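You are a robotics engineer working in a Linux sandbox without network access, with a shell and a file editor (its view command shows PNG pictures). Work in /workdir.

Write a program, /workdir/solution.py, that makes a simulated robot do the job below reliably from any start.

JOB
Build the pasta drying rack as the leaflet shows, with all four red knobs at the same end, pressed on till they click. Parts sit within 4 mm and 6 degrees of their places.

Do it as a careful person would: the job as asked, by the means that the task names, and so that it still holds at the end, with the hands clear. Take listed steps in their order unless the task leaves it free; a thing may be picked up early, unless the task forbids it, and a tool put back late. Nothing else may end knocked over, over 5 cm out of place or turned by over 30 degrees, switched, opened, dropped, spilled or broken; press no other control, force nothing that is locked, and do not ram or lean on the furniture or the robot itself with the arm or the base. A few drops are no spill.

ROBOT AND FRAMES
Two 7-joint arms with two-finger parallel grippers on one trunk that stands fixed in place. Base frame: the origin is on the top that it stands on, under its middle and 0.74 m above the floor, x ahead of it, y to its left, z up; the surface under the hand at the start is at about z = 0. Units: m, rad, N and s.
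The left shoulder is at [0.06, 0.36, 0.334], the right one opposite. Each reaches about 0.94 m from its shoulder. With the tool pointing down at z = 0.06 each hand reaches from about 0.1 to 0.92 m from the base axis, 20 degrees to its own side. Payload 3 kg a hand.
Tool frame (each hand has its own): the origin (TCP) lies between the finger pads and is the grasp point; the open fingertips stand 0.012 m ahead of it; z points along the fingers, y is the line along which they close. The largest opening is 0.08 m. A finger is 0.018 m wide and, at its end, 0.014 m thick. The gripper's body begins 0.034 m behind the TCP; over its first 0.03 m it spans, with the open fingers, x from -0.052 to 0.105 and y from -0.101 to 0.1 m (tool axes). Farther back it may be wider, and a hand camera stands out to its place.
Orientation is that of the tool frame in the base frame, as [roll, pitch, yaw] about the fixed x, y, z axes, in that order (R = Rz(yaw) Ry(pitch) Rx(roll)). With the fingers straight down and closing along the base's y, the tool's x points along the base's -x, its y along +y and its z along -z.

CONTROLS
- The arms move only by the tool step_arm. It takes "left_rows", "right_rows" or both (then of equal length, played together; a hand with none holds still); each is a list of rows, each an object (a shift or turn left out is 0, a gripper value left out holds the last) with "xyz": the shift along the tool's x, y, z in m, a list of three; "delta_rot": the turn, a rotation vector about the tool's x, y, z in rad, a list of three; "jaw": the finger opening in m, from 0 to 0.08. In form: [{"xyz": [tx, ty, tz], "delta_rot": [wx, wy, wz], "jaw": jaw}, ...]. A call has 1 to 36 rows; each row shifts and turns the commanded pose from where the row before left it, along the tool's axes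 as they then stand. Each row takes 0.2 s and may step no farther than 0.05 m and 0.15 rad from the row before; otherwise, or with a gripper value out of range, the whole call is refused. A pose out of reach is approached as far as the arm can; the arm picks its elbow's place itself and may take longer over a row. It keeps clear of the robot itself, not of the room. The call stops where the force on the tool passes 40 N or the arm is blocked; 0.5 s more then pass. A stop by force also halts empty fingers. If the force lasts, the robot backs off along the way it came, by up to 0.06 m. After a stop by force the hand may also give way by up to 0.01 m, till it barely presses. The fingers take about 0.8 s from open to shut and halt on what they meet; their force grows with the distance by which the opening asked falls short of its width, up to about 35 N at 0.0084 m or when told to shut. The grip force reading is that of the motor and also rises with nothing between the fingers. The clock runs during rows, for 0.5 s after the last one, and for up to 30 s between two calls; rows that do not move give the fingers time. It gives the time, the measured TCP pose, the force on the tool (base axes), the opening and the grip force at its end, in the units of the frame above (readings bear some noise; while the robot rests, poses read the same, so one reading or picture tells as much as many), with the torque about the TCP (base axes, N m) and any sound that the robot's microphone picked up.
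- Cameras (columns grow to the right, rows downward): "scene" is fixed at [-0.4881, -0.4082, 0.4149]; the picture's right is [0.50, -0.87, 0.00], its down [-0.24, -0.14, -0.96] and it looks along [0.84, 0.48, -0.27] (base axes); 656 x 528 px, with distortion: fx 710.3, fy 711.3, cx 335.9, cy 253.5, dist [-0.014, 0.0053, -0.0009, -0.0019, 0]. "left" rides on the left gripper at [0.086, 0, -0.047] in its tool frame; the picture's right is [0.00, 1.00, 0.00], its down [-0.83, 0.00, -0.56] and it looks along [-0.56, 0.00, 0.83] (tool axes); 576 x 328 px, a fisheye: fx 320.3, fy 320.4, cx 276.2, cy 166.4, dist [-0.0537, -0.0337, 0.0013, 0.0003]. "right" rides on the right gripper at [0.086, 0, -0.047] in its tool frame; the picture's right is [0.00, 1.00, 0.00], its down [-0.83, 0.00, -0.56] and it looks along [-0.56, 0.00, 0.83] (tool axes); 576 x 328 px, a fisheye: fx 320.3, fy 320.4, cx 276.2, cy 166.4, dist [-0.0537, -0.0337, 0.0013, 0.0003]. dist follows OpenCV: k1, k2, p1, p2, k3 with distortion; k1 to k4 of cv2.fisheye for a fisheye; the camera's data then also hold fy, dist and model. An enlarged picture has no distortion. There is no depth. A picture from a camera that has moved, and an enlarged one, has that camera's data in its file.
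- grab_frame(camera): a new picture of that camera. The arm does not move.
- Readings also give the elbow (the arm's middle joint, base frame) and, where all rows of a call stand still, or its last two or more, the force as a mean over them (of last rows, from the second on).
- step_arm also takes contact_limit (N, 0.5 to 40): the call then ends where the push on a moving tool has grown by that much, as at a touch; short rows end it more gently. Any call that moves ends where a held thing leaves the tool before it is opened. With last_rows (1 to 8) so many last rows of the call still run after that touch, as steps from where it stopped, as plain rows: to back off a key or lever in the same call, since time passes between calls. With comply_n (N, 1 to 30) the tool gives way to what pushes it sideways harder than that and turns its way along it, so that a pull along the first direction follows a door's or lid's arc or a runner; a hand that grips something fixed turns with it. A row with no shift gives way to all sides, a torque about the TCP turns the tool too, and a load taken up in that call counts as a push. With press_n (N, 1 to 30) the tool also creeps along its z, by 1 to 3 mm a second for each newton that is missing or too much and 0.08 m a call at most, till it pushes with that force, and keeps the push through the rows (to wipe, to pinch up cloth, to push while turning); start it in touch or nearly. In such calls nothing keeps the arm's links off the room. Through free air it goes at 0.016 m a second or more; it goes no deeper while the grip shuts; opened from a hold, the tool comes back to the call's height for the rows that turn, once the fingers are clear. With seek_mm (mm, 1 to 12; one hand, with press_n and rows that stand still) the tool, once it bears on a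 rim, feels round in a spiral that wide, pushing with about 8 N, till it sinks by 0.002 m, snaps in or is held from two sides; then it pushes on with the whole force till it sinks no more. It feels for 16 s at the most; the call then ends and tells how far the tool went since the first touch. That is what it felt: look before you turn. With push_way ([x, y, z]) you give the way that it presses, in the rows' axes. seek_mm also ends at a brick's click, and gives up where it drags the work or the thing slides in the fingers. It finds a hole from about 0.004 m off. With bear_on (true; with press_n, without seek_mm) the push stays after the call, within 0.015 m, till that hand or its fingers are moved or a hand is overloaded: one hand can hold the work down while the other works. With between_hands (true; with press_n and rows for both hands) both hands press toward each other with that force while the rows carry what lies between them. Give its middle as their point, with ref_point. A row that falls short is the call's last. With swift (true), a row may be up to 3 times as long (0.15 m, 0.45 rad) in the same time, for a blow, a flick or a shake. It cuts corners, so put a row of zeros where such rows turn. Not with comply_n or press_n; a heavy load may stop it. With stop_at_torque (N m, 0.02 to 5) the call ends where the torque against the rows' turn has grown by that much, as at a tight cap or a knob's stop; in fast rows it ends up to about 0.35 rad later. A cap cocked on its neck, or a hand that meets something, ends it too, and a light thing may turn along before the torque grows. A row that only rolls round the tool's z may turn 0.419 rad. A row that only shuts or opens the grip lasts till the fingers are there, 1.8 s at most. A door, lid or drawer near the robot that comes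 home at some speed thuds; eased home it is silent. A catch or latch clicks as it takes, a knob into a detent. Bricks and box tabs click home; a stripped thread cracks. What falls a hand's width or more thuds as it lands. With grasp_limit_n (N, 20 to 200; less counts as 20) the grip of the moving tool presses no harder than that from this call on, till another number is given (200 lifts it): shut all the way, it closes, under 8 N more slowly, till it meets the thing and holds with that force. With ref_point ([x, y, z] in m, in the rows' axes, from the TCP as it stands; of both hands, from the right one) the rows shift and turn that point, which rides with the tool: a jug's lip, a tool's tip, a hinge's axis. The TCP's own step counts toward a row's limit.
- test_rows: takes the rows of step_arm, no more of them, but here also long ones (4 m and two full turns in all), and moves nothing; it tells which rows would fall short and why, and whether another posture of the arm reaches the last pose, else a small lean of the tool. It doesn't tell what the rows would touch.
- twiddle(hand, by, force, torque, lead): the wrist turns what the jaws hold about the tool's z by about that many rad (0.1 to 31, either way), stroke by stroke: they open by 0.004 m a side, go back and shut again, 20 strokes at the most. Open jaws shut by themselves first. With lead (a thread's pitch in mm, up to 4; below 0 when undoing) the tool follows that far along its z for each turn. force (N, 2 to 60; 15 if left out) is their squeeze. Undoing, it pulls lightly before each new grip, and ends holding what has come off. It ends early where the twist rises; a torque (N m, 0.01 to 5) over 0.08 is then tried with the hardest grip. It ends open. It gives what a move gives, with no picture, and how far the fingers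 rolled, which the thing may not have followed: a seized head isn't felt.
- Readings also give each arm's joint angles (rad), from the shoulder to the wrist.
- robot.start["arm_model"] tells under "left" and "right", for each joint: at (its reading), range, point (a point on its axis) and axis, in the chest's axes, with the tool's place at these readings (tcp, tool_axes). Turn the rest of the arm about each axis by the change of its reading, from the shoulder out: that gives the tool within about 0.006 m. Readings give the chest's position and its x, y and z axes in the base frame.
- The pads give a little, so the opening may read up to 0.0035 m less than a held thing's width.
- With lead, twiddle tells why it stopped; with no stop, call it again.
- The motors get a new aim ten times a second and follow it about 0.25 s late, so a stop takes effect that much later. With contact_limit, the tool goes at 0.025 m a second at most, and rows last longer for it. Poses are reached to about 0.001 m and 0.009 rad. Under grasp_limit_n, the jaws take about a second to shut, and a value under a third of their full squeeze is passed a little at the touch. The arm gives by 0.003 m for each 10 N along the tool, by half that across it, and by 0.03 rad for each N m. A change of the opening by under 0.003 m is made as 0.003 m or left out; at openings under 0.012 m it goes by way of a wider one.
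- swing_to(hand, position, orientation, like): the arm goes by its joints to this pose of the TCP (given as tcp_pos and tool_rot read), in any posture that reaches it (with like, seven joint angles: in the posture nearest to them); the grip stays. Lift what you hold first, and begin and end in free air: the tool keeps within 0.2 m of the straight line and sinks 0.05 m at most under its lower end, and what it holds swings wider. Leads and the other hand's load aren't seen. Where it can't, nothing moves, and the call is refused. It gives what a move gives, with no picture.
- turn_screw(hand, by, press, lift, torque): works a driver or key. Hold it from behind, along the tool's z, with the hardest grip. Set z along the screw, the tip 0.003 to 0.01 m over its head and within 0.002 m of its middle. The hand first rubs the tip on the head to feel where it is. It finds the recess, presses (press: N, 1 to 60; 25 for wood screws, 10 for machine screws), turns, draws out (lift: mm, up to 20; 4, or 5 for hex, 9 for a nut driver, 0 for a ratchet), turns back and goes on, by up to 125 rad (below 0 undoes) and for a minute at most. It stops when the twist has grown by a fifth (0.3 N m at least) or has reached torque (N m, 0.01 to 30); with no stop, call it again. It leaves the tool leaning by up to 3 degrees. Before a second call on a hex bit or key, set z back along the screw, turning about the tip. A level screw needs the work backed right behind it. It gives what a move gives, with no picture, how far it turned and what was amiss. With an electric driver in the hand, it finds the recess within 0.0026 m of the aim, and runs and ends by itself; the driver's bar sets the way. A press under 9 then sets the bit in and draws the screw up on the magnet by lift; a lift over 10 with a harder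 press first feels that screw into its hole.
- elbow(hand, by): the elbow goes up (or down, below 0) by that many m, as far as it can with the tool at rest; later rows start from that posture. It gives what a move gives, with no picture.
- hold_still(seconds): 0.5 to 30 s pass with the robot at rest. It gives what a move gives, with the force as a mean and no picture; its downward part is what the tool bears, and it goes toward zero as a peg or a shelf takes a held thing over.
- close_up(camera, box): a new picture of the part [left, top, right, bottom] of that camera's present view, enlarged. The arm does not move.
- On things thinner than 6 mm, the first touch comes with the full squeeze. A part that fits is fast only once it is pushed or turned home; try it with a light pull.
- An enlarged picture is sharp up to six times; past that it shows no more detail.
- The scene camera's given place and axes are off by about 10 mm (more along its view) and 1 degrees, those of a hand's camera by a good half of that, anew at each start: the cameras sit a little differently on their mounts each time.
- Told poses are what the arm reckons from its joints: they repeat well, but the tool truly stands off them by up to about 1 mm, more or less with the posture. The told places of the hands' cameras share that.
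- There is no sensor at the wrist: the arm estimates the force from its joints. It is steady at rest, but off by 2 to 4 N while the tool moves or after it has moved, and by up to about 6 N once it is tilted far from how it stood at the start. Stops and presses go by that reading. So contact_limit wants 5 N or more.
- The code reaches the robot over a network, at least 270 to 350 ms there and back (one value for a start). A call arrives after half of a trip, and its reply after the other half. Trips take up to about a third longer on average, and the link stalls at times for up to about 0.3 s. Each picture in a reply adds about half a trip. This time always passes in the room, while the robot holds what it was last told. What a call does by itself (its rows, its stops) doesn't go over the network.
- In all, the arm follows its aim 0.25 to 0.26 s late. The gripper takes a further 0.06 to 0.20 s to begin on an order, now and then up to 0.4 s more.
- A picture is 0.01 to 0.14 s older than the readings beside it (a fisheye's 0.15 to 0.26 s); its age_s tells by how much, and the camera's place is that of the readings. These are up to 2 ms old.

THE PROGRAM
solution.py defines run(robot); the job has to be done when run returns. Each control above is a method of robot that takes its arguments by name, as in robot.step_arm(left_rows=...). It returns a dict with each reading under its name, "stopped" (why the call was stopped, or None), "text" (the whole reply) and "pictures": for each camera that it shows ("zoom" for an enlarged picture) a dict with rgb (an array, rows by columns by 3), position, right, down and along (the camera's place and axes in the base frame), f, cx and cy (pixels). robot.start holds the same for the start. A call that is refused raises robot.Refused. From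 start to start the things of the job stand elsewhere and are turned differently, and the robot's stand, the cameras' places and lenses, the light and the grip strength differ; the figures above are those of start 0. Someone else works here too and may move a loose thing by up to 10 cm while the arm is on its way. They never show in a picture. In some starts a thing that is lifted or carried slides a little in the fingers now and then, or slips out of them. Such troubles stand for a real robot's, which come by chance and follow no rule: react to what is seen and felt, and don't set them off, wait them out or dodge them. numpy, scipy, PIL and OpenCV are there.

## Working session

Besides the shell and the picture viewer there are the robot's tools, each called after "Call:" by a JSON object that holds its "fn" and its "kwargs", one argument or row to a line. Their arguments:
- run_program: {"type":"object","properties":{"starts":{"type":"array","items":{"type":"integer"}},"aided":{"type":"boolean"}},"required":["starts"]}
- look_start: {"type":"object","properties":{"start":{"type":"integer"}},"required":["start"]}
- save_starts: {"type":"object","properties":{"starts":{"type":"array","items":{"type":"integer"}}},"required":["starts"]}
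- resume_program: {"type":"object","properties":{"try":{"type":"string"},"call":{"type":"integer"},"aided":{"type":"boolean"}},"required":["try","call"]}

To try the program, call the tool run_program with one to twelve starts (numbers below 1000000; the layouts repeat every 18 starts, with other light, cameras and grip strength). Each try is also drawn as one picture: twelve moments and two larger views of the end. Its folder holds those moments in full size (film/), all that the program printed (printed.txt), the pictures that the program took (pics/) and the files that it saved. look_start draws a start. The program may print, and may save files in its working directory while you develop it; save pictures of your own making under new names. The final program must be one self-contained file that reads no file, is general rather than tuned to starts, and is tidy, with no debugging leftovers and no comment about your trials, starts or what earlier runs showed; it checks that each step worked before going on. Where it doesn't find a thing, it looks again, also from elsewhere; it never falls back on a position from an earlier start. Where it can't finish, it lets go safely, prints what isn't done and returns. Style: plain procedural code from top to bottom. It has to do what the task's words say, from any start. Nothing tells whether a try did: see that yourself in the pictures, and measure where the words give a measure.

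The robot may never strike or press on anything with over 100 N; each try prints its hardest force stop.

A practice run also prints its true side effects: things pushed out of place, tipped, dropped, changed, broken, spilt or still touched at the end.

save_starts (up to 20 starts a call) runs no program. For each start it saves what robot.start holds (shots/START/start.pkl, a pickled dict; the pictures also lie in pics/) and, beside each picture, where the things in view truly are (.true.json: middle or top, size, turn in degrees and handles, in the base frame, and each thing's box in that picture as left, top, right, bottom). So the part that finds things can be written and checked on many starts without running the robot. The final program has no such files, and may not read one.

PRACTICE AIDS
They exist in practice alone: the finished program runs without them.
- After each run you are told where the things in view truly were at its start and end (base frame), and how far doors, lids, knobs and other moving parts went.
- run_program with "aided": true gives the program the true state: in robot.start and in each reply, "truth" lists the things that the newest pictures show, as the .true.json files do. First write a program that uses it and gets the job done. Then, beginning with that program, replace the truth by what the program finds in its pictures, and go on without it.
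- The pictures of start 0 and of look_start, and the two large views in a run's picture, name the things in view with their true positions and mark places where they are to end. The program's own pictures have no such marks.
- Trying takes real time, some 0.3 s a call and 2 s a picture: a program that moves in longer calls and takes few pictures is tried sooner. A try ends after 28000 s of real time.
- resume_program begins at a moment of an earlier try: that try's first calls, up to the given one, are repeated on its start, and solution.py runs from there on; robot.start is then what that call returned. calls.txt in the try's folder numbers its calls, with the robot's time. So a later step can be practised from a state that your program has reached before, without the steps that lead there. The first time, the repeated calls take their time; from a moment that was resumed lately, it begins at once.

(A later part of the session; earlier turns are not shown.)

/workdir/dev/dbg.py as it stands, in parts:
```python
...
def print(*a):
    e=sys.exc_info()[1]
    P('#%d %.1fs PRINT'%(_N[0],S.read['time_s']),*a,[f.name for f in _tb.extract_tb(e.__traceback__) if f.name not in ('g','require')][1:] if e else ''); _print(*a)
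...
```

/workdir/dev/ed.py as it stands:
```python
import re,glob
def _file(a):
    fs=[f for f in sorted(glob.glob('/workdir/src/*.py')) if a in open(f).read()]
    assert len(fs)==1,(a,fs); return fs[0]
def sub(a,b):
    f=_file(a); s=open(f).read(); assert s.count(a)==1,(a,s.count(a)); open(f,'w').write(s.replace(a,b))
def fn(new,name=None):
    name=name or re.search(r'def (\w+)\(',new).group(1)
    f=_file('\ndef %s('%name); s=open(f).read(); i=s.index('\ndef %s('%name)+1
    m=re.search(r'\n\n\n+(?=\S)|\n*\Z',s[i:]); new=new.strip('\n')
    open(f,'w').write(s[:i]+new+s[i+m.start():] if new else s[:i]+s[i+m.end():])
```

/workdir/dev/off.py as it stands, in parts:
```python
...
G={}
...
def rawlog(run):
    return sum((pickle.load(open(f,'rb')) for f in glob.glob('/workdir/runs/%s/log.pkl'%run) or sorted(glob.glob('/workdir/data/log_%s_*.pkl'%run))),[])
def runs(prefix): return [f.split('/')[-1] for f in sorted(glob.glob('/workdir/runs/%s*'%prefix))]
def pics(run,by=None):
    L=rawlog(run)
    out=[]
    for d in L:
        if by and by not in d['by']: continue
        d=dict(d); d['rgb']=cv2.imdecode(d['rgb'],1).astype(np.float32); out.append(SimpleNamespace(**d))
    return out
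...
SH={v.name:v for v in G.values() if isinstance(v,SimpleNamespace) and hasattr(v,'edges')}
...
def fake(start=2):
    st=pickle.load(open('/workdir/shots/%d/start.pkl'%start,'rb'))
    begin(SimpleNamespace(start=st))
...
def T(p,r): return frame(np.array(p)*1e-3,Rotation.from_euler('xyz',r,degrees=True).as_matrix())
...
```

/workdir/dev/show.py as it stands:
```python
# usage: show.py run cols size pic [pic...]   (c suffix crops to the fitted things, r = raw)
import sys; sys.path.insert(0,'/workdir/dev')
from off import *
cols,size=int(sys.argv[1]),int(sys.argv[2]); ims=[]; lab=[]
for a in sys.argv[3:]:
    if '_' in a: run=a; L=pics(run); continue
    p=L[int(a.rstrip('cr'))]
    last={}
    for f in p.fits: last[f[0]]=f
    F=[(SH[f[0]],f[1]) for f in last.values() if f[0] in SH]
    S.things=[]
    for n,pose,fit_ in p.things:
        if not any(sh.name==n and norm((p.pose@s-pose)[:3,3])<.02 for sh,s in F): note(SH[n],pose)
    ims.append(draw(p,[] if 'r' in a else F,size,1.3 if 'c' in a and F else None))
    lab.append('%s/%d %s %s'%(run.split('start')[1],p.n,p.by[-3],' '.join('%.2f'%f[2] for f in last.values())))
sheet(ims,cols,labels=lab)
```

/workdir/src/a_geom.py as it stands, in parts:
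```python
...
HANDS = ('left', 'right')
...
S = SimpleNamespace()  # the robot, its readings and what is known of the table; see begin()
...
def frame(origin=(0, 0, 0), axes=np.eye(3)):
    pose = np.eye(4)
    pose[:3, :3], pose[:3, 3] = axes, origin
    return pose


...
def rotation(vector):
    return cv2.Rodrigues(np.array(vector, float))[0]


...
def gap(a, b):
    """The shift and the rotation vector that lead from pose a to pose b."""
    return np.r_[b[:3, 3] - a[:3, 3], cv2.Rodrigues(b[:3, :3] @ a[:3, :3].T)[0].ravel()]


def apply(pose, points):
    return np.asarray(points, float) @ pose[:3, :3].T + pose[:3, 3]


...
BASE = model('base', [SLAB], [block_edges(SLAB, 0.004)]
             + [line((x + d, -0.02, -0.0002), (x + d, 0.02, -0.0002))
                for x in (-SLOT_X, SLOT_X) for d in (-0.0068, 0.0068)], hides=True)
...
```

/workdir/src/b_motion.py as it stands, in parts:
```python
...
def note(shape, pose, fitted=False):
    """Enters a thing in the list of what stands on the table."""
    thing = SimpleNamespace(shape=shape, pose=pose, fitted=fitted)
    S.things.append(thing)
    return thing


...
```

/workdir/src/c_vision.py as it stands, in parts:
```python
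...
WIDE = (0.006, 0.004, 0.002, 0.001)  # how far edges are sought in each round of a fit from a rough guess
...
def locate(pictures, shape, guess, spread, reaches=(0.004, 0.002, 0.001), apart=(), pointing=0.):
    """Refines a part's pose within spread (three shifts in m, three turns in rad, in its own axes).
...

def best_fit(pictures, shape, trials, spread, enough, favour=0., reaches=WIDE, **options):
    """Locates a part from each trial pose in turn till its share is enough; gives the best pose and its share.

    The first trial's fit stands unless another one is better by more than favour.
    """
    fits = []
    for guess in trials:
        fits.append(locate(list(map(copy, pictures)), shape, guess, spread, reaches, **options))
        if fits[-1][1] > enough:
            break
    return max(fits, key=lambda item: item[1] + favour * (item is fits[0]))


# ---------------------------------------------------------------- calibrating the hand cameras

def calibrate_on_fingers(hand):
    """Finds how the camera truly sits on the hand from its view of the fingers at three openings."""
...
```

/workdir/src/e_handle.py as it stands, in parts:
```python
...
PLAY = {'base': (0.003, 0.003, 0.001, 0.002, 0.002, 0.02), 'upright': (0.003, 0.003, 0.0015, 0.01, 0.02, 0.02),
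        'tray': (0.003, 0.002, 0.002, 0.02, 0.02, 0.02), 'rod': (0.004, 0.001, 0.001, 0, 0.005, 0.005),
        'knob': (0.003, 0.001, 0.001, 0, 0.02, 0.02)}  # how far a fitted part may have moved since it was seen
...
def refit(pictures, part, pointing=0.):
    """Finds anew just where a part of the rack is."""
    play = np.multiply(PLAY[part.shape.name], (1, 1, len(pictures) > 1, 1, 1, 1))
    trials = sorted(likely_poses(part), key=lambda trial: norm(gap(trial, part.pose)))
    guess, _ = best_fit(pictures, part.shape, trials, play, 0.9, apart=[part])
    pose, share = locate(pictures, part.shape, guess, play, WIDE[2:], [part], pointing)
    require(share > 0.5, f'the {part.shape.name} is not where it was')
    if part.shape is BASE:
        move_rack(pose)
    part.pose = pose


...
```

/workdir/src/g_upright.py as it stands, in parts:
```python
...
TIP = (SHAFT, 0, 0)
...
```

```bash
cd /workdir && ./t 044_start160 'set_base' 12 190; grep inspect runs/044_start160/trace.txt | head -3; python3 dev/show.py 4 400 044_start160 18 19 20 21 22 23 27 28 33 34 51 52; python3 - <<'X'
import sys; sys.path.insert(0,'dev')
from off import *
for r in ('044_start160','040_start160','044_start170'):
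  L=rawlog(r)
  for h in HANDS:
    E=[]
    for d in L:
        if d['hand']==h and (not E or norm(d['eye']-E[-1])>1e-9): E.append(d['eye'])
    print(r,h,[np.round(gap(a,b)*1e3,1) for a,b in zip(E,E[1:])])
X
```

```text
== 044_start160
#32 45.7s > set_base []
 best base [14,15] T[227.3,-6.4,32.5][-0.1,-0.0,-0.5] d [-0.2 0.3 -0.1 -0.9 -0.6 0.5] q 0.97
 locate base [14,15] T[227.2,-6.4,32.5][-0.1,-0.0,-0.5] d [-0. 0. 0. -0.2 0. -0. ] q 0.97
 locate base [17] T[227.3,-6.1,31.9][-0.1,0.0,-0.5] d [0.1 0.3 -0.5 -0.1 0.7 -0.1] q 0.97
 best base [17] T[227.3,-6.1,31.8][-0.1,0.0,-0.5] d [-0. 0. -0.1 -0. 0.6 0. ] q 0.97
#62 150.1s > fit_upright [-0.09]
 best upright [24,25] T[393.9,-426.1,160.3][0.1,-0.3,96.0] d [0. 0. -0.1 1. -4.7 0.3] q 0.89
 locate upright [24,25] T[393.9,-426.1,160.4][0.1,-0.3,96.0] d [0. 0. 0. 0. -0.7 0. ] q 0.89
#67 169.3s > pick [right,uprightT[393.9,-426.1,160.4][0.1,-0.3,96.0],[T[0.0,0.0,-9.0][-180.0,0.0,-90.0],0.012,0.034,[
 locate upright [26] T[394.6,-426.5,160.4][0.1,-0.3,96.0] d [-0.4 -0.7 0. -0.1 -0. 0.1] q 0.96
 best upright [26] T[394.6,-426.5,160.4][0.0,-0.3,96.0] d [-0. -0. 0. -0.1 0. 0. ] q 0.96
   inspect 38 b[369.4, 2.9, 32.2]0.57 u[-90.7, 2.3, 127.9]0.71
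   inspect 44 b[370.5, 3.2, 31.8]0.68 u[-90.5, 0.3, 128.0]0.83
   inspect 50 b[370.4, 3.6, 31.7]0.97 u[-90.4, 0.5, 128.0]0.86
044_start160 left [array([-9.6,  3.7,  8.1,  3.3, -3.6, -1.4]), array([ 0. ,  0. ,  0. ,  0. , -0.6,  0.2])]
044_start160 right [array([-5.4,  1.9,  4.8,  7.2, -2.9, -1.2]), array([ 0.1,  0. ,  0.1, -0.9, -1.1,  0.4])]
040_start160 left [array([-9.6,  3.7,  8.1,  3.3, -3.7, -1.4])]
040_start160 right [array([-5.4,  1.9,  4.8,  7.2, -2.5, -1.3])]
044_start170 left [array([-2.6, -1. ,  1. ,  0.6,  0.4,  7.1]), array([-0.1,  0. , -0.1,  0.6,  1.4,  0. ])]
044_start170 right [array([-6.8,  0.9,  7.1, -1.1, -8.1, -7.4]), array([-0.1, -0. , -0.2, -1.5,  3.1, -0.2])]
```

View /workdir/tmp/m.png

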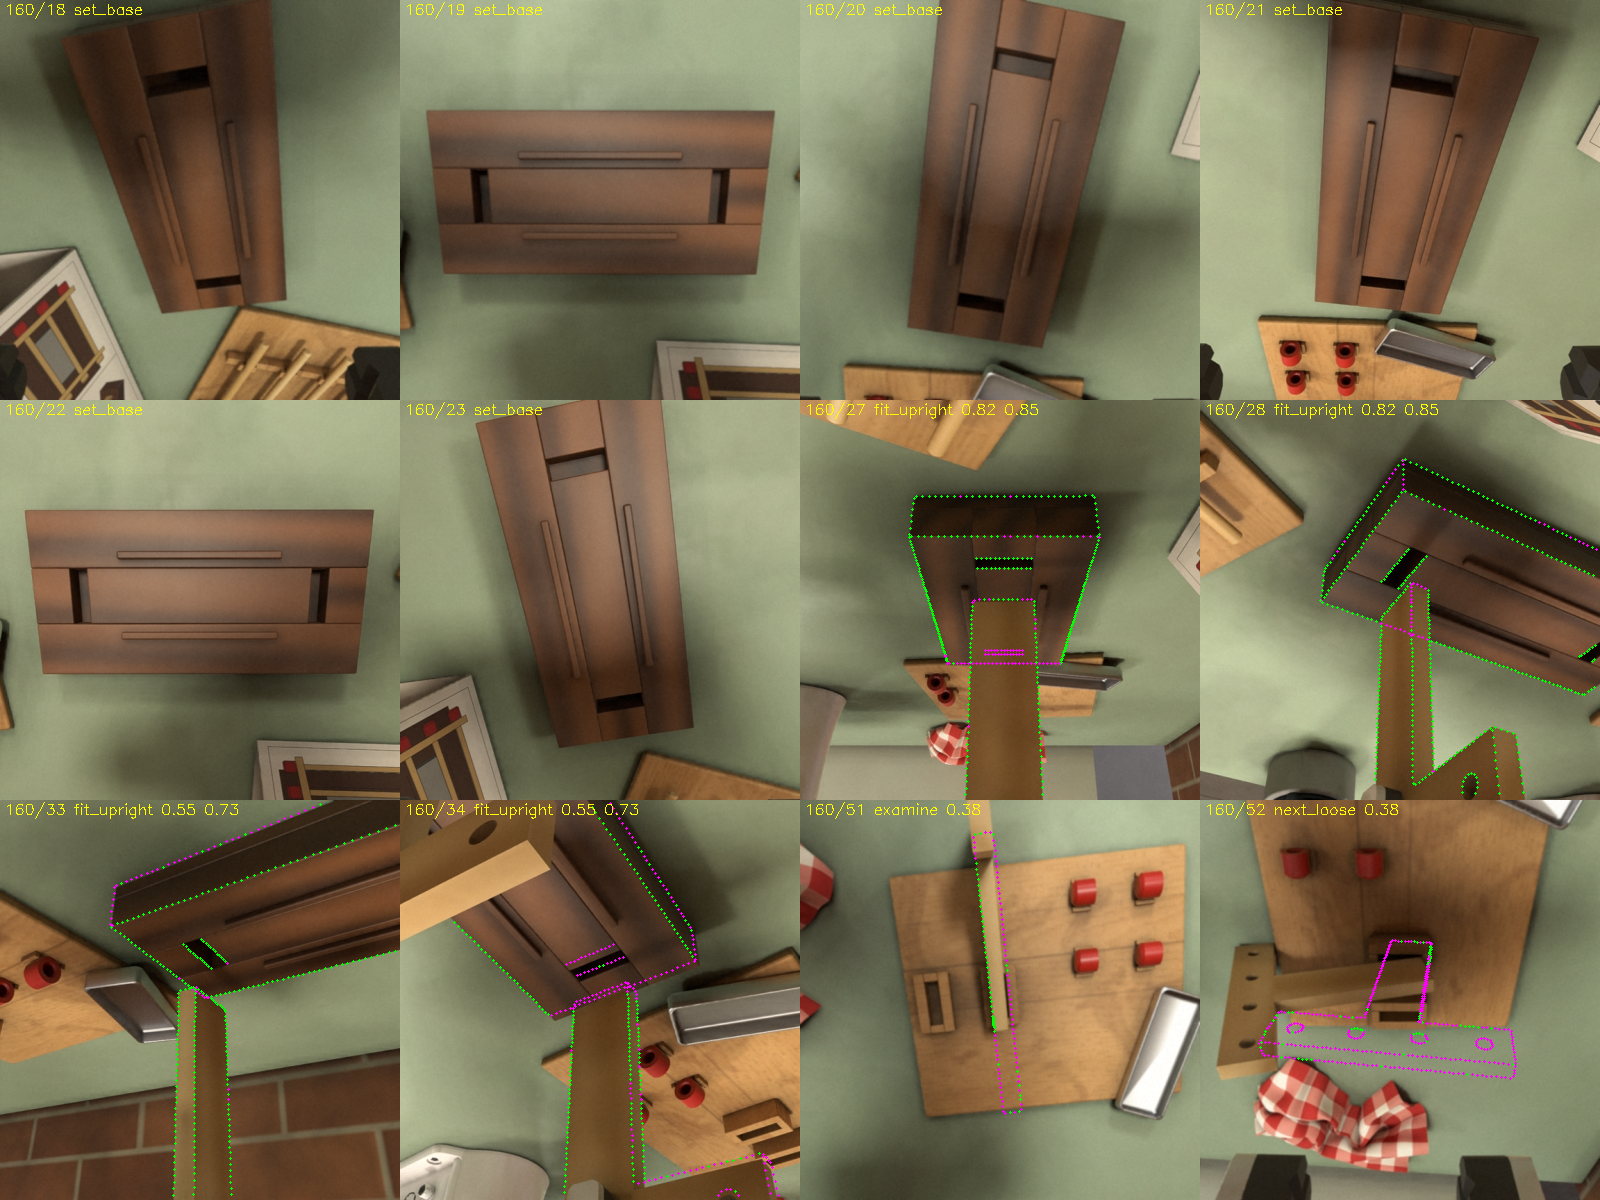

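```bash
cd /workdir && cat > tmp/a.py <<'X'
import sys; sys.path.insert(0,'dev')
from off import *
fake()
P=pics('044_start160')
S.things=[]
B=T([370.4,3.6,31.8],[0,0,-89.8])
B,q=locate([copy(p) for p in P[21:24]],BASE,B,PLAY['base'],WIDE); print(B[:3,3]*1e3,q)
for i in (18,19,20,21,22,23,27,28,33,34,39,40,45,46,49,50):
    p=P[i]; S.things=[]
    for n,pose,f in p.things:
        if n=='upright': note(SH[n],pose,f)
    best=[]
    for dx,dy in product((0,-.015,.015),repeat=2):
        c=copy(p); c.pose=p.pose@frame(axes=rotation([dx,dy,0]))
        _,s=locate([c],BASE,B,np.zeros(6),WIDE,pointing=0.02); best.append((s,gap(frame(),inv(p.pose)@c.pose)[3:5]*1e3))
    s,e=max(best,key=lambda x:x[0])
    pp,s2=locate([copy(p)],BASE,B,(.005,.005,.005,0,0,0),WIDE)
    print(i,p.hand,'%.2f'%s,np.round(e,1),'| %.2f'%s2,np.round((pp-B)[:3,3]*1e3,1),'cam',np.round(p.pose[:3,3]*1e3),'tool-vs-read',np.round(gap(p.tool,p.hands[HANDS.index(p.hand)][1])*1e3,1),[t['centre'] for t in p.truth if 'base' in t['name']])
X
python3 tmp/a.py; sed -n 98,108p runs/044_start160/calls.txt
```

```text
[370.35    3.442  31.998] 0.8438895300691407
18 right 0.86 [0.7 0.9] | 0.87 [ 0.3  0.4 -0.1] cam [ 343. -155.  261.] tool-vs-read [ 0.2 -0.1  0.2  2.  -0.9 -0.4] [[0.371, 0.004, 0.019]]
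19 right 0.91 [ 1.2 -0.6] | 0.92 [0.4 0.2 0.1] cam [371.   4. 312.] tool-vs-read [-0.  -0.   0.1  0.5  0.3  0.6] [[0.371, 0.004, 0.019]]
20 right 0.98 [-3.3 -0.7] | 0.98 [0.1 1.1 0.2] cam [362.  52. 308.] tool-vs-read [ 0.1 -0.4 -0.5  1.2 -0.7 -2.4] [[0.371, 0.004, 0.019]]
21 left 0.95 [ 0.1 -0.2] | 0.95 [0.1 0.  0.1] cam [342. 162. 262.] tool-vs-read [ 0.  -0.2  0.   1.   0.6  0.3] [[0.371, 0.004, 0.019]]
22 left 1.00 [-0.9  4.1] | 1.00 [-0.2 -1.3  0.2] cam [371.   4. 312.] tool-vs-read [-0.1  0.2 -0.1  2.2 -0.6  0.7] [[0.371, 0.004, 0.019]]
23 left 0.99 [ 0.3 -0.3] | 0.99 [-0.1  0.2 -0.4] cam [362. -44. 307.] tool-vs-read [-0.1  0.1  0.5  1.1 -1.2  1.9] [[0.371, 0.004, 0.019]]
27 left 0.75 [ 6.5 -6.1] | 0.78 [ 2.5 -0.7  2. ] cam [369. 384. 199.] tool-vs-read [ 0.1  0.1 -0.2 -2.1  0.8 -1.1] [[0.371, 0.004, 0.019]]
28 left 0.84 [ 6.8 -5.3] | 0.77 [ 1.  -2.   4.1] cam [635. 246. 321.] tool-vs-read [ 0.2 -0.  -0.  -0.2  0.9 -1.2] [[0.371, 0.004, 0.019]]
33 left 0.84 [-0.5 -8.6] | 0.96 [ 2.4  1.8 -0.9] cam [121.  57. 201.] tool-vs-read [ 0.3 -0.  -0.1  0.2  0.1  0.5] [[0.371, 0.004, 0.019]]
34 left 0.80 [ 6.6 -1.2] | 0.80 [-0.8 -2.6  1.4] cam [525. 177. 323.] tool-vs-read [ 0.1  0.   0.2 -0.1 -0.1 -1. ] [[0.371, 0.004, 0.019]]
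39 left 0.85 [-0.4 -8.7] | 0.94 [ 2.3  1.9 -0.8] cam [119.  58. 199.] tool-vs-read [ 0.3  0.1 -0.2 -1.   0.9 -0.2] [[0.371, 0.004, 0.019]]
40 left 0.79 [ 5.4 -1.5] | 0.79 [-0.5 -2.4  0.9] cam [523. 178. 321.] tool-vs-read [-0.3 -0.   0.8 -0.7  1.8 -0.6] [[0.371, 0.004, 0.019]]
45 left 0.82 [ 0.  -8.5] | 0.94 [ 2.5  1.7 -0.8] cam [120.  58. 199.] tool-vs-read [ 0.1  0.  -0.1  0.  -0.1  1.5] [[0.371, 0.004, 0.019]]
46 left 0.82 [ 6.3 -1.5] | 0.82 [-0.5 -2.5  1.4] cam [524. 179. 321.] tool-vs-read [-0.1  0.2  0.1 -0.4  1.9 -0.2] [[0.371, 0.004, 0.019]]
49 left 0.97 [-2.   2.3] | 0.97 [-0.8 -0.8 -1.1] cam [186. 105. 376.] tool-vs-read [ 0.  -0.1 -0.1 -0.9 -0.6 -0.3] [[0.371, 0.004, 0.019]]
50 right 0.95 [ 3.4 -0.1] | 0.91 [ 1.4  0.8 -0. ] cam [186. -89. 375.] tool-vs-read [-0.3 -0.1 -0.  -0.6 -1.9  0.1] [[0.371, 0.004, 0.019]]
98 257.2 s step_arm
99 260.3 s step_arm
100 267.4 s swing_to
101 272.9 s swing_to
102 276.9 s step_arm
103 277.3 s close_up
104 281.1 s step_arm
105 285.7 s swing_to
106 288.1 s step_arm
107 288.5 s close_up
108 291.4 s step_arm
```

```bash
cd /workdir && python3 - <<'X'
import sys; sys.path.insert(0,'dev')
from ed import *
fn('''def best_fit(pictures, shape, trials, spread, enough, favour=0., reaches=WIDE, **options):
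    """Locates a part from each trial pose in turn till its share is enough; gives the best pose and its share.

    The first trial's fit stands unless another one is better by more than favour.
    """
    fits = []
    for guess in trials:
        copies = list(map(copy, pictures))
        fits.append((*locate(copies, shape, guess, spread, reaches, **options), copies))
        if fits[-1][1] > enough:
            break
    pose, share, copies = max(fits, key=lambda item: item[1] + favour * (item is fits[0]))
    for picture, corrected in zip(pictures, copies):
        picture.pose = corrected.pose
    return pose, share
''')
sub('''play, 0.9, apart=[part])''','''play, 0.9, apart=[part], pointing=pointing)''')
X
cat > dev/si.py <<'X'
import sys; sys.path.insert(0,'dev')
from off import *
import warnings; warnings.simplefilter('ignore')
def one(r):
    fake(); L=rawlog(r); i=0; out=[]
    while i+1<len(L):
        d=L[i]
        if not('sight' in d['by'] and 'sight' in L[i+1]['by'] and len(d['fits'])>=2): i+=1; continue
        name,seen,q,guess,a=d['fits'][-1]; hn,hseen,hq,hguess,ha=d['fits'][0]
        pt=TIP if name=='rod' else (0,0,-0.15) if name=='upright' else (0,0,0)
        old=apply(inv(hseen)@seen,pt); row=[r,i,name,hq,q]
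        for pointing in (0.002,0.005):
            P=[SimpleNamespace(**{**e,'rgb':cv2.imdecode(e['rgb'],1).astype(np.float32)}) for e in L[i:i+2]]
            S.things=[]
            for n,pose,f in P[0].things: note(SH[n],pose,f)
            S.base=[t for t in S.things if t.shape is BASE][0]
            host=min((t for t in S.things if t.shape.name==hn),key=lambda t:norm(gap(t.pose,hguess)))
            sh=[]; loc=G['locate']
            def l2(*a,**k):
                x=loc(*a,**k); sh.append(x[1]); return x
            G['locate']=l2
            try: refit(P,host,pointing)
            except Setback: pass
            G['locate']=loc
            p,s=max((locate(list(map(copy,P)),SH[name],g,a[0],WIDE) for g in (guess,P[0].pose@seen)),key=lambda x:x[1])
            row+=[sh[-1],s,(apply(inv(host.pose)@p,pt)-old)*1e3]
        out.append(row); i+=2
    return out
if __name__=='__main__':
    from multiprocessing import Pool
    with Pool(2) as p: R=sum(p.map(one,sum((runs(a) for a in sys.argv[1:]),[])),[])
    for n in ('upright','rod','knob'):
        A=[r for r in R if r[2]==n]; print(n,len(A),np.mean([[r[3],r[4],r[5],r[6],r[8],r[9]] for r in A],0),np.min([[r[3],r[4],r[5],r[6],r[8],r[9]] for r in A],0))
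    for r in R:
        if max(norm(r[7]),norm(r[10]))>0.9: print(*r[:3],'%.2f %.2f | %.2f %.2f'%tuple(r[3:7]),np.round(r[7],1),'| %.2f %.2f'%tuple(r[8:10]),np.round(r[10],1))
X
time python3 dev/si.py 044 038_start149 038_start156 039
```

```text
upright 30 [0.81  0.861 0.823 0.878 0.843 0.906] [0.548 0.628 0.664 0.706 0.768 0.816]
rod 112 [0.9   0.823 0.9   0.827 0.9   0.829] [0.776 0.66  0.776 0.624 0.782 0.639]
knob 59 [0.78  0.777 0.781 0.779 0.782 0.778] [0.747 0.669 0.746 0.663 0.747 0.663]
044_start160 27 upright 0.82 0.85 | 0.83 0.88 [ 0.  -0.   0.3] | 0.84 0.95 [-0.   0.1  0.9]
044_start160 33 upright 0.55 0.73 | 0.66 0.71 [-1.7 -2.5  0.5] | 0.88 0.92 [-1.7 -2.8  1.6]
044_start160 39 upright 0.58 0.65 | 0.72 0.71 [-1.5 -2.5 -1.9] | 0.88 0.95 [-1.6 -2.7 -0.9]
044_start160 45 upright 0.57 0.63 | 0.70 0.71 [-1.6 -2.6 -1.7] | 0.88 0.92 [-1.6 -2.8 -1. ]
real	3m27.107s
user	6m41.717s
sys	0m0.974s
```

```bash
cd /workdir && wc -l src/*.py && grep -n "refit(" src/*.py && cat src/z_run.py
```

```text
  219 src/a_geom.py
  266 src/b_motion.py
  227 src/c_vision.py
  220 src/d_find.py
  325 src/e_handle.py
   70 src/f_base.py
  300 src/g_upright.py
   20 src/y_begin.py
   78 src/z_run.py
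 1725 total
src/e_handle.py:278:def refit(pictures, part, pointing=0.):
src/e_handle.py:306:    refit(pictures, host, 0.002)
src/g_upright.py:18:            refit(pictures, part, 0.003 * (part is S.base))
src/g_upright.py:58:    refit([snap('left', apply(upright.pose, UPRIGHT.middle), 0.15)], upright)
src/g_upright.py:94:        refit(inspect(), tray)
src/g_upright.py:127:    refit([snap('right', apply(hole_place(x, y), (0.013, 0, 0)), 0.11)], S.rack['upright', x])


def look_around():
    """Gets to know the table and the cameras, and finds the parts."""
    for hand in HANDS:
        slide(hand, (0, 0, max(0, 0.4 - tool(hand)[2, 3])), step=0.04)
    for hand in HANDS:
        travel(hand, downward((0.4, 0.36 * SIDE[hand], 0.4), 0))
    for hand in HANDS:
        measure_table(hand)
        calibrate_on_fingers(hand)
    survey(LEAFLET, BASE, UPRIGHT, TRAY, ROD, KNOB)


def draw_back(hand):
    """Takes a hand back to where it last stood in free air, with its part if it still has it."""
    if not laden(hand) and opening(hand) > 0.003 and S.read[hand + '_finger_force'] > 10:
        set_jaw(hand, min(OPEN, opening(hand) + 0.01))
    move(hand, S.haven[hand], step=0.008, contact_limit=15)


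def find_rack():
    """Finds the base anew, wherever it has been pushed, and the fitted parts with it."""
    pictures, fits = rack_views(0.27), []
    for guess in [S.base.pose] + [pose for picture in pictures for _, pose in guesses(picture, BASE)]:
        move_rack(crosswise(guess))
        move_rack(locate(pictures, BASE, S.base.pose, PLAY['base'], WIDE, [S.base])[0])
        shares = [locate(pictures, part.shape, part.pose, PLAY[part.shape.name], WIDE, [part])[1]
                  for part in S.rack.values() if part.shape.hides]
        fits.append((S.base.pose, sum(shares)))
    move_rack(max(fits, key=lambda item: item[1])[0])
    inspect()


def attempt(step, *arguments, tries=9):
    """Does a step. After a setback it draws back, looks at the rack and begins anew, now and then with a new grip."""
    for count in range(tries):
        try:
            if count % 4 == 3:
                for hand in HANDS:
                    put_back(hand)
            if count and S.rack:
                find_rack()
            return step(*arguments)
        except Setback as trouble:
            print(f'Setback: {trouble}.')
            S.in_vain += 1
            for hand in HANDS:
                draw_back(hand)
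    raise Setback(f'{tries} tries have failed')


def clear_hands():
    """Lays down what a hand still holds, and takes both hands out of the way."""
    for hand in sorted(HANDS, key=laden):
        try:
            put_back(hand)
            require(park(hand), 'its way is blocked')
        except Setback as trouble:
            print(f'The {hand} hand is not at its rest: {trouble}.')


def run(robot):
    begin(robot)
    steps = [('finding the parts', look_around), ('setting the base', set_base),
             *((f'upright {n}', fit_upright, x) for n, x in enumerate((-SLOT_X, SLOT_X), 1)),
             ('the tray', fit_tray),
             *((f'rod {n}', fit_rod, y) for n, y in enumerate(HOLES, 1)),
             *((f'knob {n}', fit_knob, y) for n, y in enumerate(HOLES, 1)),
             ('truing up', true_up)]
    try:
        while steps:
            attempt(*steps[0][1:])
            steps.pop(0)
        print('The rack is built.')
    except Setback as trouble:
        print(f'Giving up, as {trouble}. Not done: {", ".join(step[0] for step in steps)}.')
    clear_hands()
```

```bash
cd /workdir && cat src/e_handle.py
```

```text
# ---------------------------------------------------------------- handling parts

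HOVER = 0.05
UP = np.array([0, 0, HOVER])
PLAY = {'base': (0.003, 0.003, 0.001, 0.002, 0.002, 0.02), 'upright': (0.003, 0.003, 0.0015, 0.01, 0.02, 0.02),
        'tray': (0.003, 0.002, 0.002, 0.02, 0.02, 0.02), 'rod': (0.004, 0.001, 0.001, 0, 0.005, 0.005),
        'knob': (0.003, 0.001, 0.001, 0, 0.02, 0.02)}  # how far a fitted part may have moved since it was seen


def next_loose(hand, shape):
    """The loose part of this shape that lies farthest from the hand's shoulder, looked at closely."""
    for looker in (hand, hand, OTHER[hand]):
        if missing(shape):
            survey(shape)
        require(loose(shape), f'no {shape.name} is to be seen')
        thing = max(loose(shape), key=lambda other: norm(other.pose[:2, 3] - S.arm[hand].points[0, :2]))
        park(OTHER[looker])
        with suppress(Setback):
            thing = examine(looker, thing)
            park(OTHER[hand])
            return thing
        S.in_vain += 1
    raise Setback(f'no {shape.name} is where it seemed to be')


def close_on(hand, thing, grasp, width, jaw, way_out=UP):
    """Goes near a thing, makes sure that it is still there, goes in and shuts the fingers on it."""
    name = thing.shape.name
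    set_jaw(hand, jaw)
    require(travel(hand, frame(way_out) @ thing.pose @ grasp), f'the way to the {name} is blocked')
    picture = snap(hand, (thing.pose @ grasp)[:3, 3], np.clip(thing.shape.radius + 0.02, 0.07, 0.11))
    spread = in_own_axes(thing.pose, (0.002, 0.002, 0.0005, 0.003, 0.003, 0.02))
    rough, _ = locate([picture], thing.shape, thing.pose, spread, apart=[thing])
    trials = [shift(x, y) @ rough for x, y in product((0, -0.001, 0.001), repeat=2)]
    pose, share = best_fit([picture], thing.shape, trials, spread, 0.9, reaches=[0.0007], apart=[thing])
    unmoved = norm(gap(pose, thing.pose)[:3]) < 0.0035
    require(share > (LEAST_SHARE[name] if unmoved else 0.85), f'the {name} has been moved')
    thing.pose = pose
    arrived = move(hand, pose @ grasp, step=0.0045, contact_limit=10) or sits(tool(hand), pose @ grasp, 0.0015)
    require(arrived, f'the fingers met something beside the {name}')
    require(abs(set_jaw(hand, 0) - width) < 0.004, f'the fingers missed the {name}')


def make_way(hand, poses):
    """Retires the other hand if it stands too near these poses of this one; tells whether there is room."""
    return reachable(hand, poses, opening(hand), S.things, 0) or retire(OTHER[hand])


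def let_go(hand, jaw, away):
    set_jaw(hand, jaw)
    S.held[hand] = None
    make_way(hand, [frame(away) @ S.aim[hand]])
    slide(hand, away, step=0.012)
    S.haven[hand] = S.aim[hand]


def held_pose(hand):
    return tool(hand) @ S.held[hand].pose


def gripping(hand):
    return opening(hand) > S.held[hand].width - 0.004


def laden(hand):
    """Whether the hand holds a part; one that has slipped out is struck off."""
    if S.held[hand] and not gripping(hand):
        S.held[hand] = None
    return bool(S.held[hand])


def check_grip(hand):
    require(gripping(hand), f'the {S.held[hand].shape.name} slipped out of the fingers')


def can_hold(hand, thing, poses, grasp, jaw):
    """Whether the hand has room, with this grasp on the part, at each of the part's poses."""
    lowest = apply(poses[-1], thing.shape.core)[:, 2].min()
    floor, tools = BOARD * (lowest > BOARD - 0.001), [pose @ grasp for pose in poses]
    return (apply(tools[-1], skin(finger_blocks(jaw), 1))[:, 2].min() > floor + 0.0005
            and apply(tools[-1], BODY_SKIN)[:, 2].min() > floor + 0.015
            and reachable(hand, tools, jaw, [thing]))


def ways_out(hand, thing, place, grasp, jaw):
    """Shifts by which the hand can draw the part from this place: upward, a knob also toward the wrist's side.

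    There is none where the fingers do not come from above, or where this grasp has failed before.
    """
    grip = place @ grasp
    ways = {'upright': [1.7 * UP, UP], 'knob': [UP, 0.4 * UP - HOVER * unit(grip[:3, 2] * (1, 1, 0.01))]}
    barred = any(norm(grip[:3, 3] - old[:3, 3]) < 0.004 and abs(grip[:3, 1] @ old[:3, 1]) > 0.9 for old in S.barred)
    if grip[2, 2] < -0.6 and not barred:
        for way in ways.get(thing.shape.name, [UP]):
            if can_hold(hand, thing, [frame(share * way) @ place for share in (1, 0.5, 0)], grasp, jaw):
                yield way


def choose_grasp(hand, thing, start, grasps, turns, stops):
    """The first of the grasps (pose on the part, width, jaw) with which the hand can take the part at start
    and bring it to the stops, with the way out and the first of the part's symmetric turns that allows it."""
    for grasp, width, jaw in grasps:
        for way_out in ways_out(hand, thing, start, grasp, jaw):
            spins = (spin for spin in turns if can_hold(hand, thing, [s @ inv(spin) for s in stops], grasp, jaw))
            for spin in islice(spins, 1):
                if route(hand, frame(way_out) @ start @ grasp, jaw):
                    return grasp, width, jaw, way_out, spin
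    return None


def take_hold(hand, thing, choice):
    grasp, width, jaw, way_out, spin = choice
    close_on(hand, thing, grasp, width, jaw, way_out)
    in_hand = inv(tool(hand)) @ thing.pose
    centred = shift(y=-(in_hand @ grasp)[1, 3]) @ in_hand @ spin
    S.held[hand] = SimpleNamespace(shape=thing.shape, pose=centred, width=width, jaw=jaw, source=thing.pose @ spin)


def pick(hand, thing, choice):
    S.barred.append(thing.pose @ choice[0])  # a grasp that fails stays on this list, so that another one is tried
    take_hold(hand, thing, choice)
    S.barred.pop()
    forget(thing)
    S.emptied.append(thing)
    lifted = slide(hand, choice[3], step=0.008)
    check_grip(hand)
    require(lifted, f'the {thing.shape.name} is stuck')


def carry(hand, place):
    arrived = travel(hand, place @ inv(S.held[hand].pose))
    check_grip(hand)
    require(arrived, f'the {S.held[hand].shape.name} could not be carried over')


def put_down(hand, place):
    held = S.held[hand]
    carry(hand, frame(UP) @ place)
    if slide(hand, -0.9 * UP, step=0.003, contact_limit=8):
        slide(hand, -0.12 * UP, step=0.0008, contact_limit=8)
    if held.shape is KNOB:  # gripped anew as it rests, it does not roll off when it is let go
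        set_jaw(hand, held.width + 0.003, 0)
    note(held.shape, place)
    let_go(hand, held.jaw, UP)


def put_back(hand):
    """Lays down what the hand holds: where it was taken from, or at a spare place if it cannot get there."""
    if laden(hand):
        park(OTHER[hand])
        held, grasp = S.held[hand], inv(S.held[hand].pose)
        spare = (place for place in spare_places(held.shape) if can_hold(hand, held, [place], grasp, held.jaw))
        for place in chain([held.source], spare):
            if route(hand, frame(UP) @ place @ grasp, opening(hand)):
                return put_down(hand, place)
        raise Setback(f'there is no place for the {held.shape.name}')


def round_grasps(x, width, tilts, rolls):
    """Grasps across a round part at x, with the wrist leaning back along it by tilt and round it by roll."""
    return [(downward((x, 0, 0), 180, tilt, roll) @ shift(z=-short) @ way, width, width + 0.009)
            for roll, tilt, short, way in product(rolls, tilts, (-0.002, 0.002, 0.0045, 0.0075), EITHER_WAY[::-1])]


def knob_grasps(knob):
    """Grasps from above on a knob as it rests: by its ends or its sides, in its middle or off it."""
    plumb = inv(knob.pose) @ level(knob.pose[:3, 3], yaw_of(knob.pose))
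    headings = range(0, 360, 30) if abs(knob.pose[2, 0]) > 0.5 else (90, -90, 0, 180)
    spots = [((off, 0, 0.0075), heading) for off in (0, 0.007, -0.007) for heading in headings]
    return [(plumb @ turn('z', heading) @ downward(spot, 0, tilt), KNOB_HALF + KNOB_RADIUS, 0.029)
            for tilt in (0, 20, -20, 30, 40) for spot, heading in spots + [((0, 0, 0.014), h) for h in (90, -90)]]


def rolls(limit):
    return [turn('x', roll) for roll in sorted(range(-limit, limit + 1, 10), key=abs)]


def spare_places(shape):
    """Where a part can be laid down: at the places from which one was taken, or on the bare table."""
    lies = {'knob': shift(z=KNOB_RADIUS), 'upright': shift(0, 0.046, 0.006) @ FLAT, 'tray': frame()}
    if shape is not UPRIGHT:
        yield from (old.pose for old in S.emptied if old.shape is shape and vacant(shape, old.pose))
    if shape is not ROD:
        obstacles = clutter()
        park('right')
        spots = np.array(list(product(np.arange(0.14, 0.42, 0.02), np.arange(-0.16, 0.2, 0.04), [0])))
        room = cdist(spots[:, :2], np.vstack([obstacles, apply(S.base.pose, BASE.skin)[:, :2]])).min(1)
        yield from (level(spots[i], yaw) @ lies[shape.name] for i in np.argsort(-room)
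                    if room[i] > 0.03 + 0.6 * shape.radius for yaw in (-90, -135, 180, -45, 135, 0, 90, 45))


def rehandle(thing, grasps, turns, suits):
    """Has either hand move a part that lies awkwardly to a place that suits, best even if it rolls a little.

    A knob that stands on end is set down aslant, so that it tips onto its side.
    """
    for hand in HANDS:
        park(hand)
    usable = {hand: [(grasp, width, jaw) for grasp, width, jaw in grasps
                     if list(ways_out(hand, thing, thing.pose, grasp, jaw))] for hand in HANDS}
    places = (place for rolled in ((0, 0.02, -0.02), (0,)) for place in spare_places(thing.shape)
              if all(suits(place @ shift(y=y)) for y in rolled))
    for place in islice(places, 40):
        place = place @ turn('y', -30 * round(thing.pose[2, 0]) * (thing.shape is KNOB))
        for hand in HANDS:
            choice = choose_grasp(hand, thing, thing.pose, usable[hand], turns, [frame(UP) @ place, place])
            if choice and route(hand, frame(UP) @ place @ inv(choice[4]) @ choice[0], choice[2]):
                pick(hand, thing, choice)
                return put_down(hand, place)
    S.barred = []
    raise Setback(f'the {thing.shape.name} lies where it cannot be taken')


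def fetch(hand, shape, stops, grasps, turns, other_grasps=()):
    """Takes a loose part, unless it is in the hand already, so that it can be brought to the stops."""
    put_back(OTHER[hand])
    for _ in range(4):
        if laden(hand):
            return
        thing = next_loose(hand, shape)
        choice = choose_grasp(hand, thing, thing.pose, grasps, turns, stops)
        if choice:
            return pick(hand, thing, choice)
        anyhow = (knob_grasps(thing), rolls(180)) if shape is KNOB else (other_grasps or grasps, turns)
        rehandle(thing, *anyhow, lambda place: choose_grasp(hand, thing, place, grasps, turns, stops))
    raise Setback(f'the {shape.name} cannot be held as it has to be')


def stereo(hand, spots, half, axis):
    """Two close-ups, from this hand's side and from well apart about the axis, that show all the spots."""
    middle, stations, pictures = np.mean(spots, axis=0), [], []
    for turned, elevation in product(range(-60, 61, 15), (25, 40, 55, 70)):
        poses = (viewpoint(hand, middle, turned - 90 * SIDE[hand], elevation, far) for far in (0.25, 0.32, 0.4))
        stations += islice((pose for pose in poses
                            if in_sight(pose @ S.eye[hand], np.array(spots), [hand_blocks(OTHER[hand])]).all()
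                            and reachable(hand, [pose], opening(hand), margin=0.03)), 1)

    def merit(pair):
        rays = [middle - (pose @ S.eye[hand])[:3, 3] for pose in pair]
        return min(0.75, abs(np.cross(*unit(rays)) @ axis)) - 0.5 * norm(rays) - 0.03 * norm(gap(tool(hand), pair[0]))

    while len(pictures) < 2:
        pairs = list(product(stations, [picture.tool for picture in pictures] or stations))
        require(pairs, f'the {hand} hand found no place to watch from')
        best = max(pairs, key=merit)[0]
        stations = [pose for pose in stations if pose is not best]
        if travel(hand, best):
            pictures.append(snap(hand, middle, half))
    return pictures


def move_rack(base_pose):
    moved = base_pose @ inv(S.base.pose)
    for thing in S.things:
        if thing.fitted:
            thing.pose = moved @ thing.pose


def crosswise(pose):
    """The pose of a base that lies flat at this place, with its x to the robot's right."""
    return level((*pose[:2, 3], BASE_TOP), yaw_of(pose) % 180 - 180)


def likely_poses(part):
    """Where a part of the rack may have got to: an upright leans and turns in its slot, the others slide."""
    x, y, _ = (inv(S.base.pose) @ part.pose)[:3, 3]
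    y = min(HOLES, key=lambda hole: abs(hole - y))
    if part.shape is BASE:
        return [crosswise(part.pose) @ shift(0.007 * n) for n in range(-3, 4)]
    if part.shape is UPRIGHT:
        return [upright_place(SLOT_X * np.sign(x), 0, 1.1 * n, yaw) for n in range(-2, 6) for yaw in (-2, 0, 2)]
    if part.shape is TRAY:
        return [S.base.pose @ shift(0.002 * n) for n in range(-9, 10)]
    return [(rod_place if part.shape is ROD else knob_place)(y, 0.004 * n) for n in range(-2, 4)]


def refit(pictures, part, pointing=0.):
    """Finds anew just where a part of the rack is."""
    play = np.multiply(PLAY[part.shape.name], (1, 1, len(pictures) > 1, 1, 1, 1))
    trials = sorted(likely_poses(part), key=lambda trial: norm(gap(trial, part.pose)))
    guess, _ = best_fit(pictures, part.shape, trials, play, 0.9, apart=[part], pointing=pointing)
    pose, share = locate(pictures, part.shape, guess, play, WIDE[2:], [part], pointing)
    require(share > 0.5, f'the {part.shape.name} is not where it was')
    if part.shape is BASE:
        move_rack(pose)
    part.pose = pose


def refit_held(pictures, hand):
    """Finds how the part sits in the fingers now; one that hangs free may have slid and turned between them."""
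    check_grip(hand)
    held = S.held[hand]
    trials = [frame(0.005 * slid * way) @ tool(hand) @ turn('y', 3 * turned) @ held.pose
              for slid, turned in sorted(product(range(7), range(-7, 8)), key=norm)
              for way in (unit(-UP), tool(hand)[:3, 2])]
    spread = in_own_axes(held.pose, (0.003, 0.0015, 0.003, 0.01, 0.05, 0.01))
    pose, share = best_fit(pictures, held.shape, trials[:1] if S.threaded else trials, spread, 0.72, 0.08)
    require(share > LEAST_SHARE[held.shape.name], f'the {held.shape.name} is not to be made out in the fingers')
    held.pose = inv(tool(hand)) @ pose


def sight(hand, host, spots, half, axis):
    """Has the other hand look from two sides at the held part and at the thing that it is to go into."""
    pictures = stereo(OTHER[hand], spots, half, axis)
    refit(pictures, host, 0.002)
    refit_held(pictures, hand)


def sits(pose, place, within=0.003):
    """Whether a part is at its place, apart from a turn about its own x."""
    return norm(gap(pose, place)[:3]) < within and abs(pose[:3, 0] @ place[:3, 0]) > np.cos(np.radians(4))


def steer(hand, places):
    """Takes the held part through the places in short moves, each of which brings it back on course."""
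    tools = [place @ inv(S.held[hand].pose) for place in places]
    require(make_way(hand, tools), 'the other hand is in the way')
    arrived = move(hand, tools[0], step=0.005, spin=0.05)
    for pose in tools[1:]:
        arrived = arrived and gripping(hand) and move(hand, pose @ inv(tool(hand)) @ S.aim[hand],
                                                      step=0.003, contact_limit=10)
    check_grip(hand)
    return arrived
```

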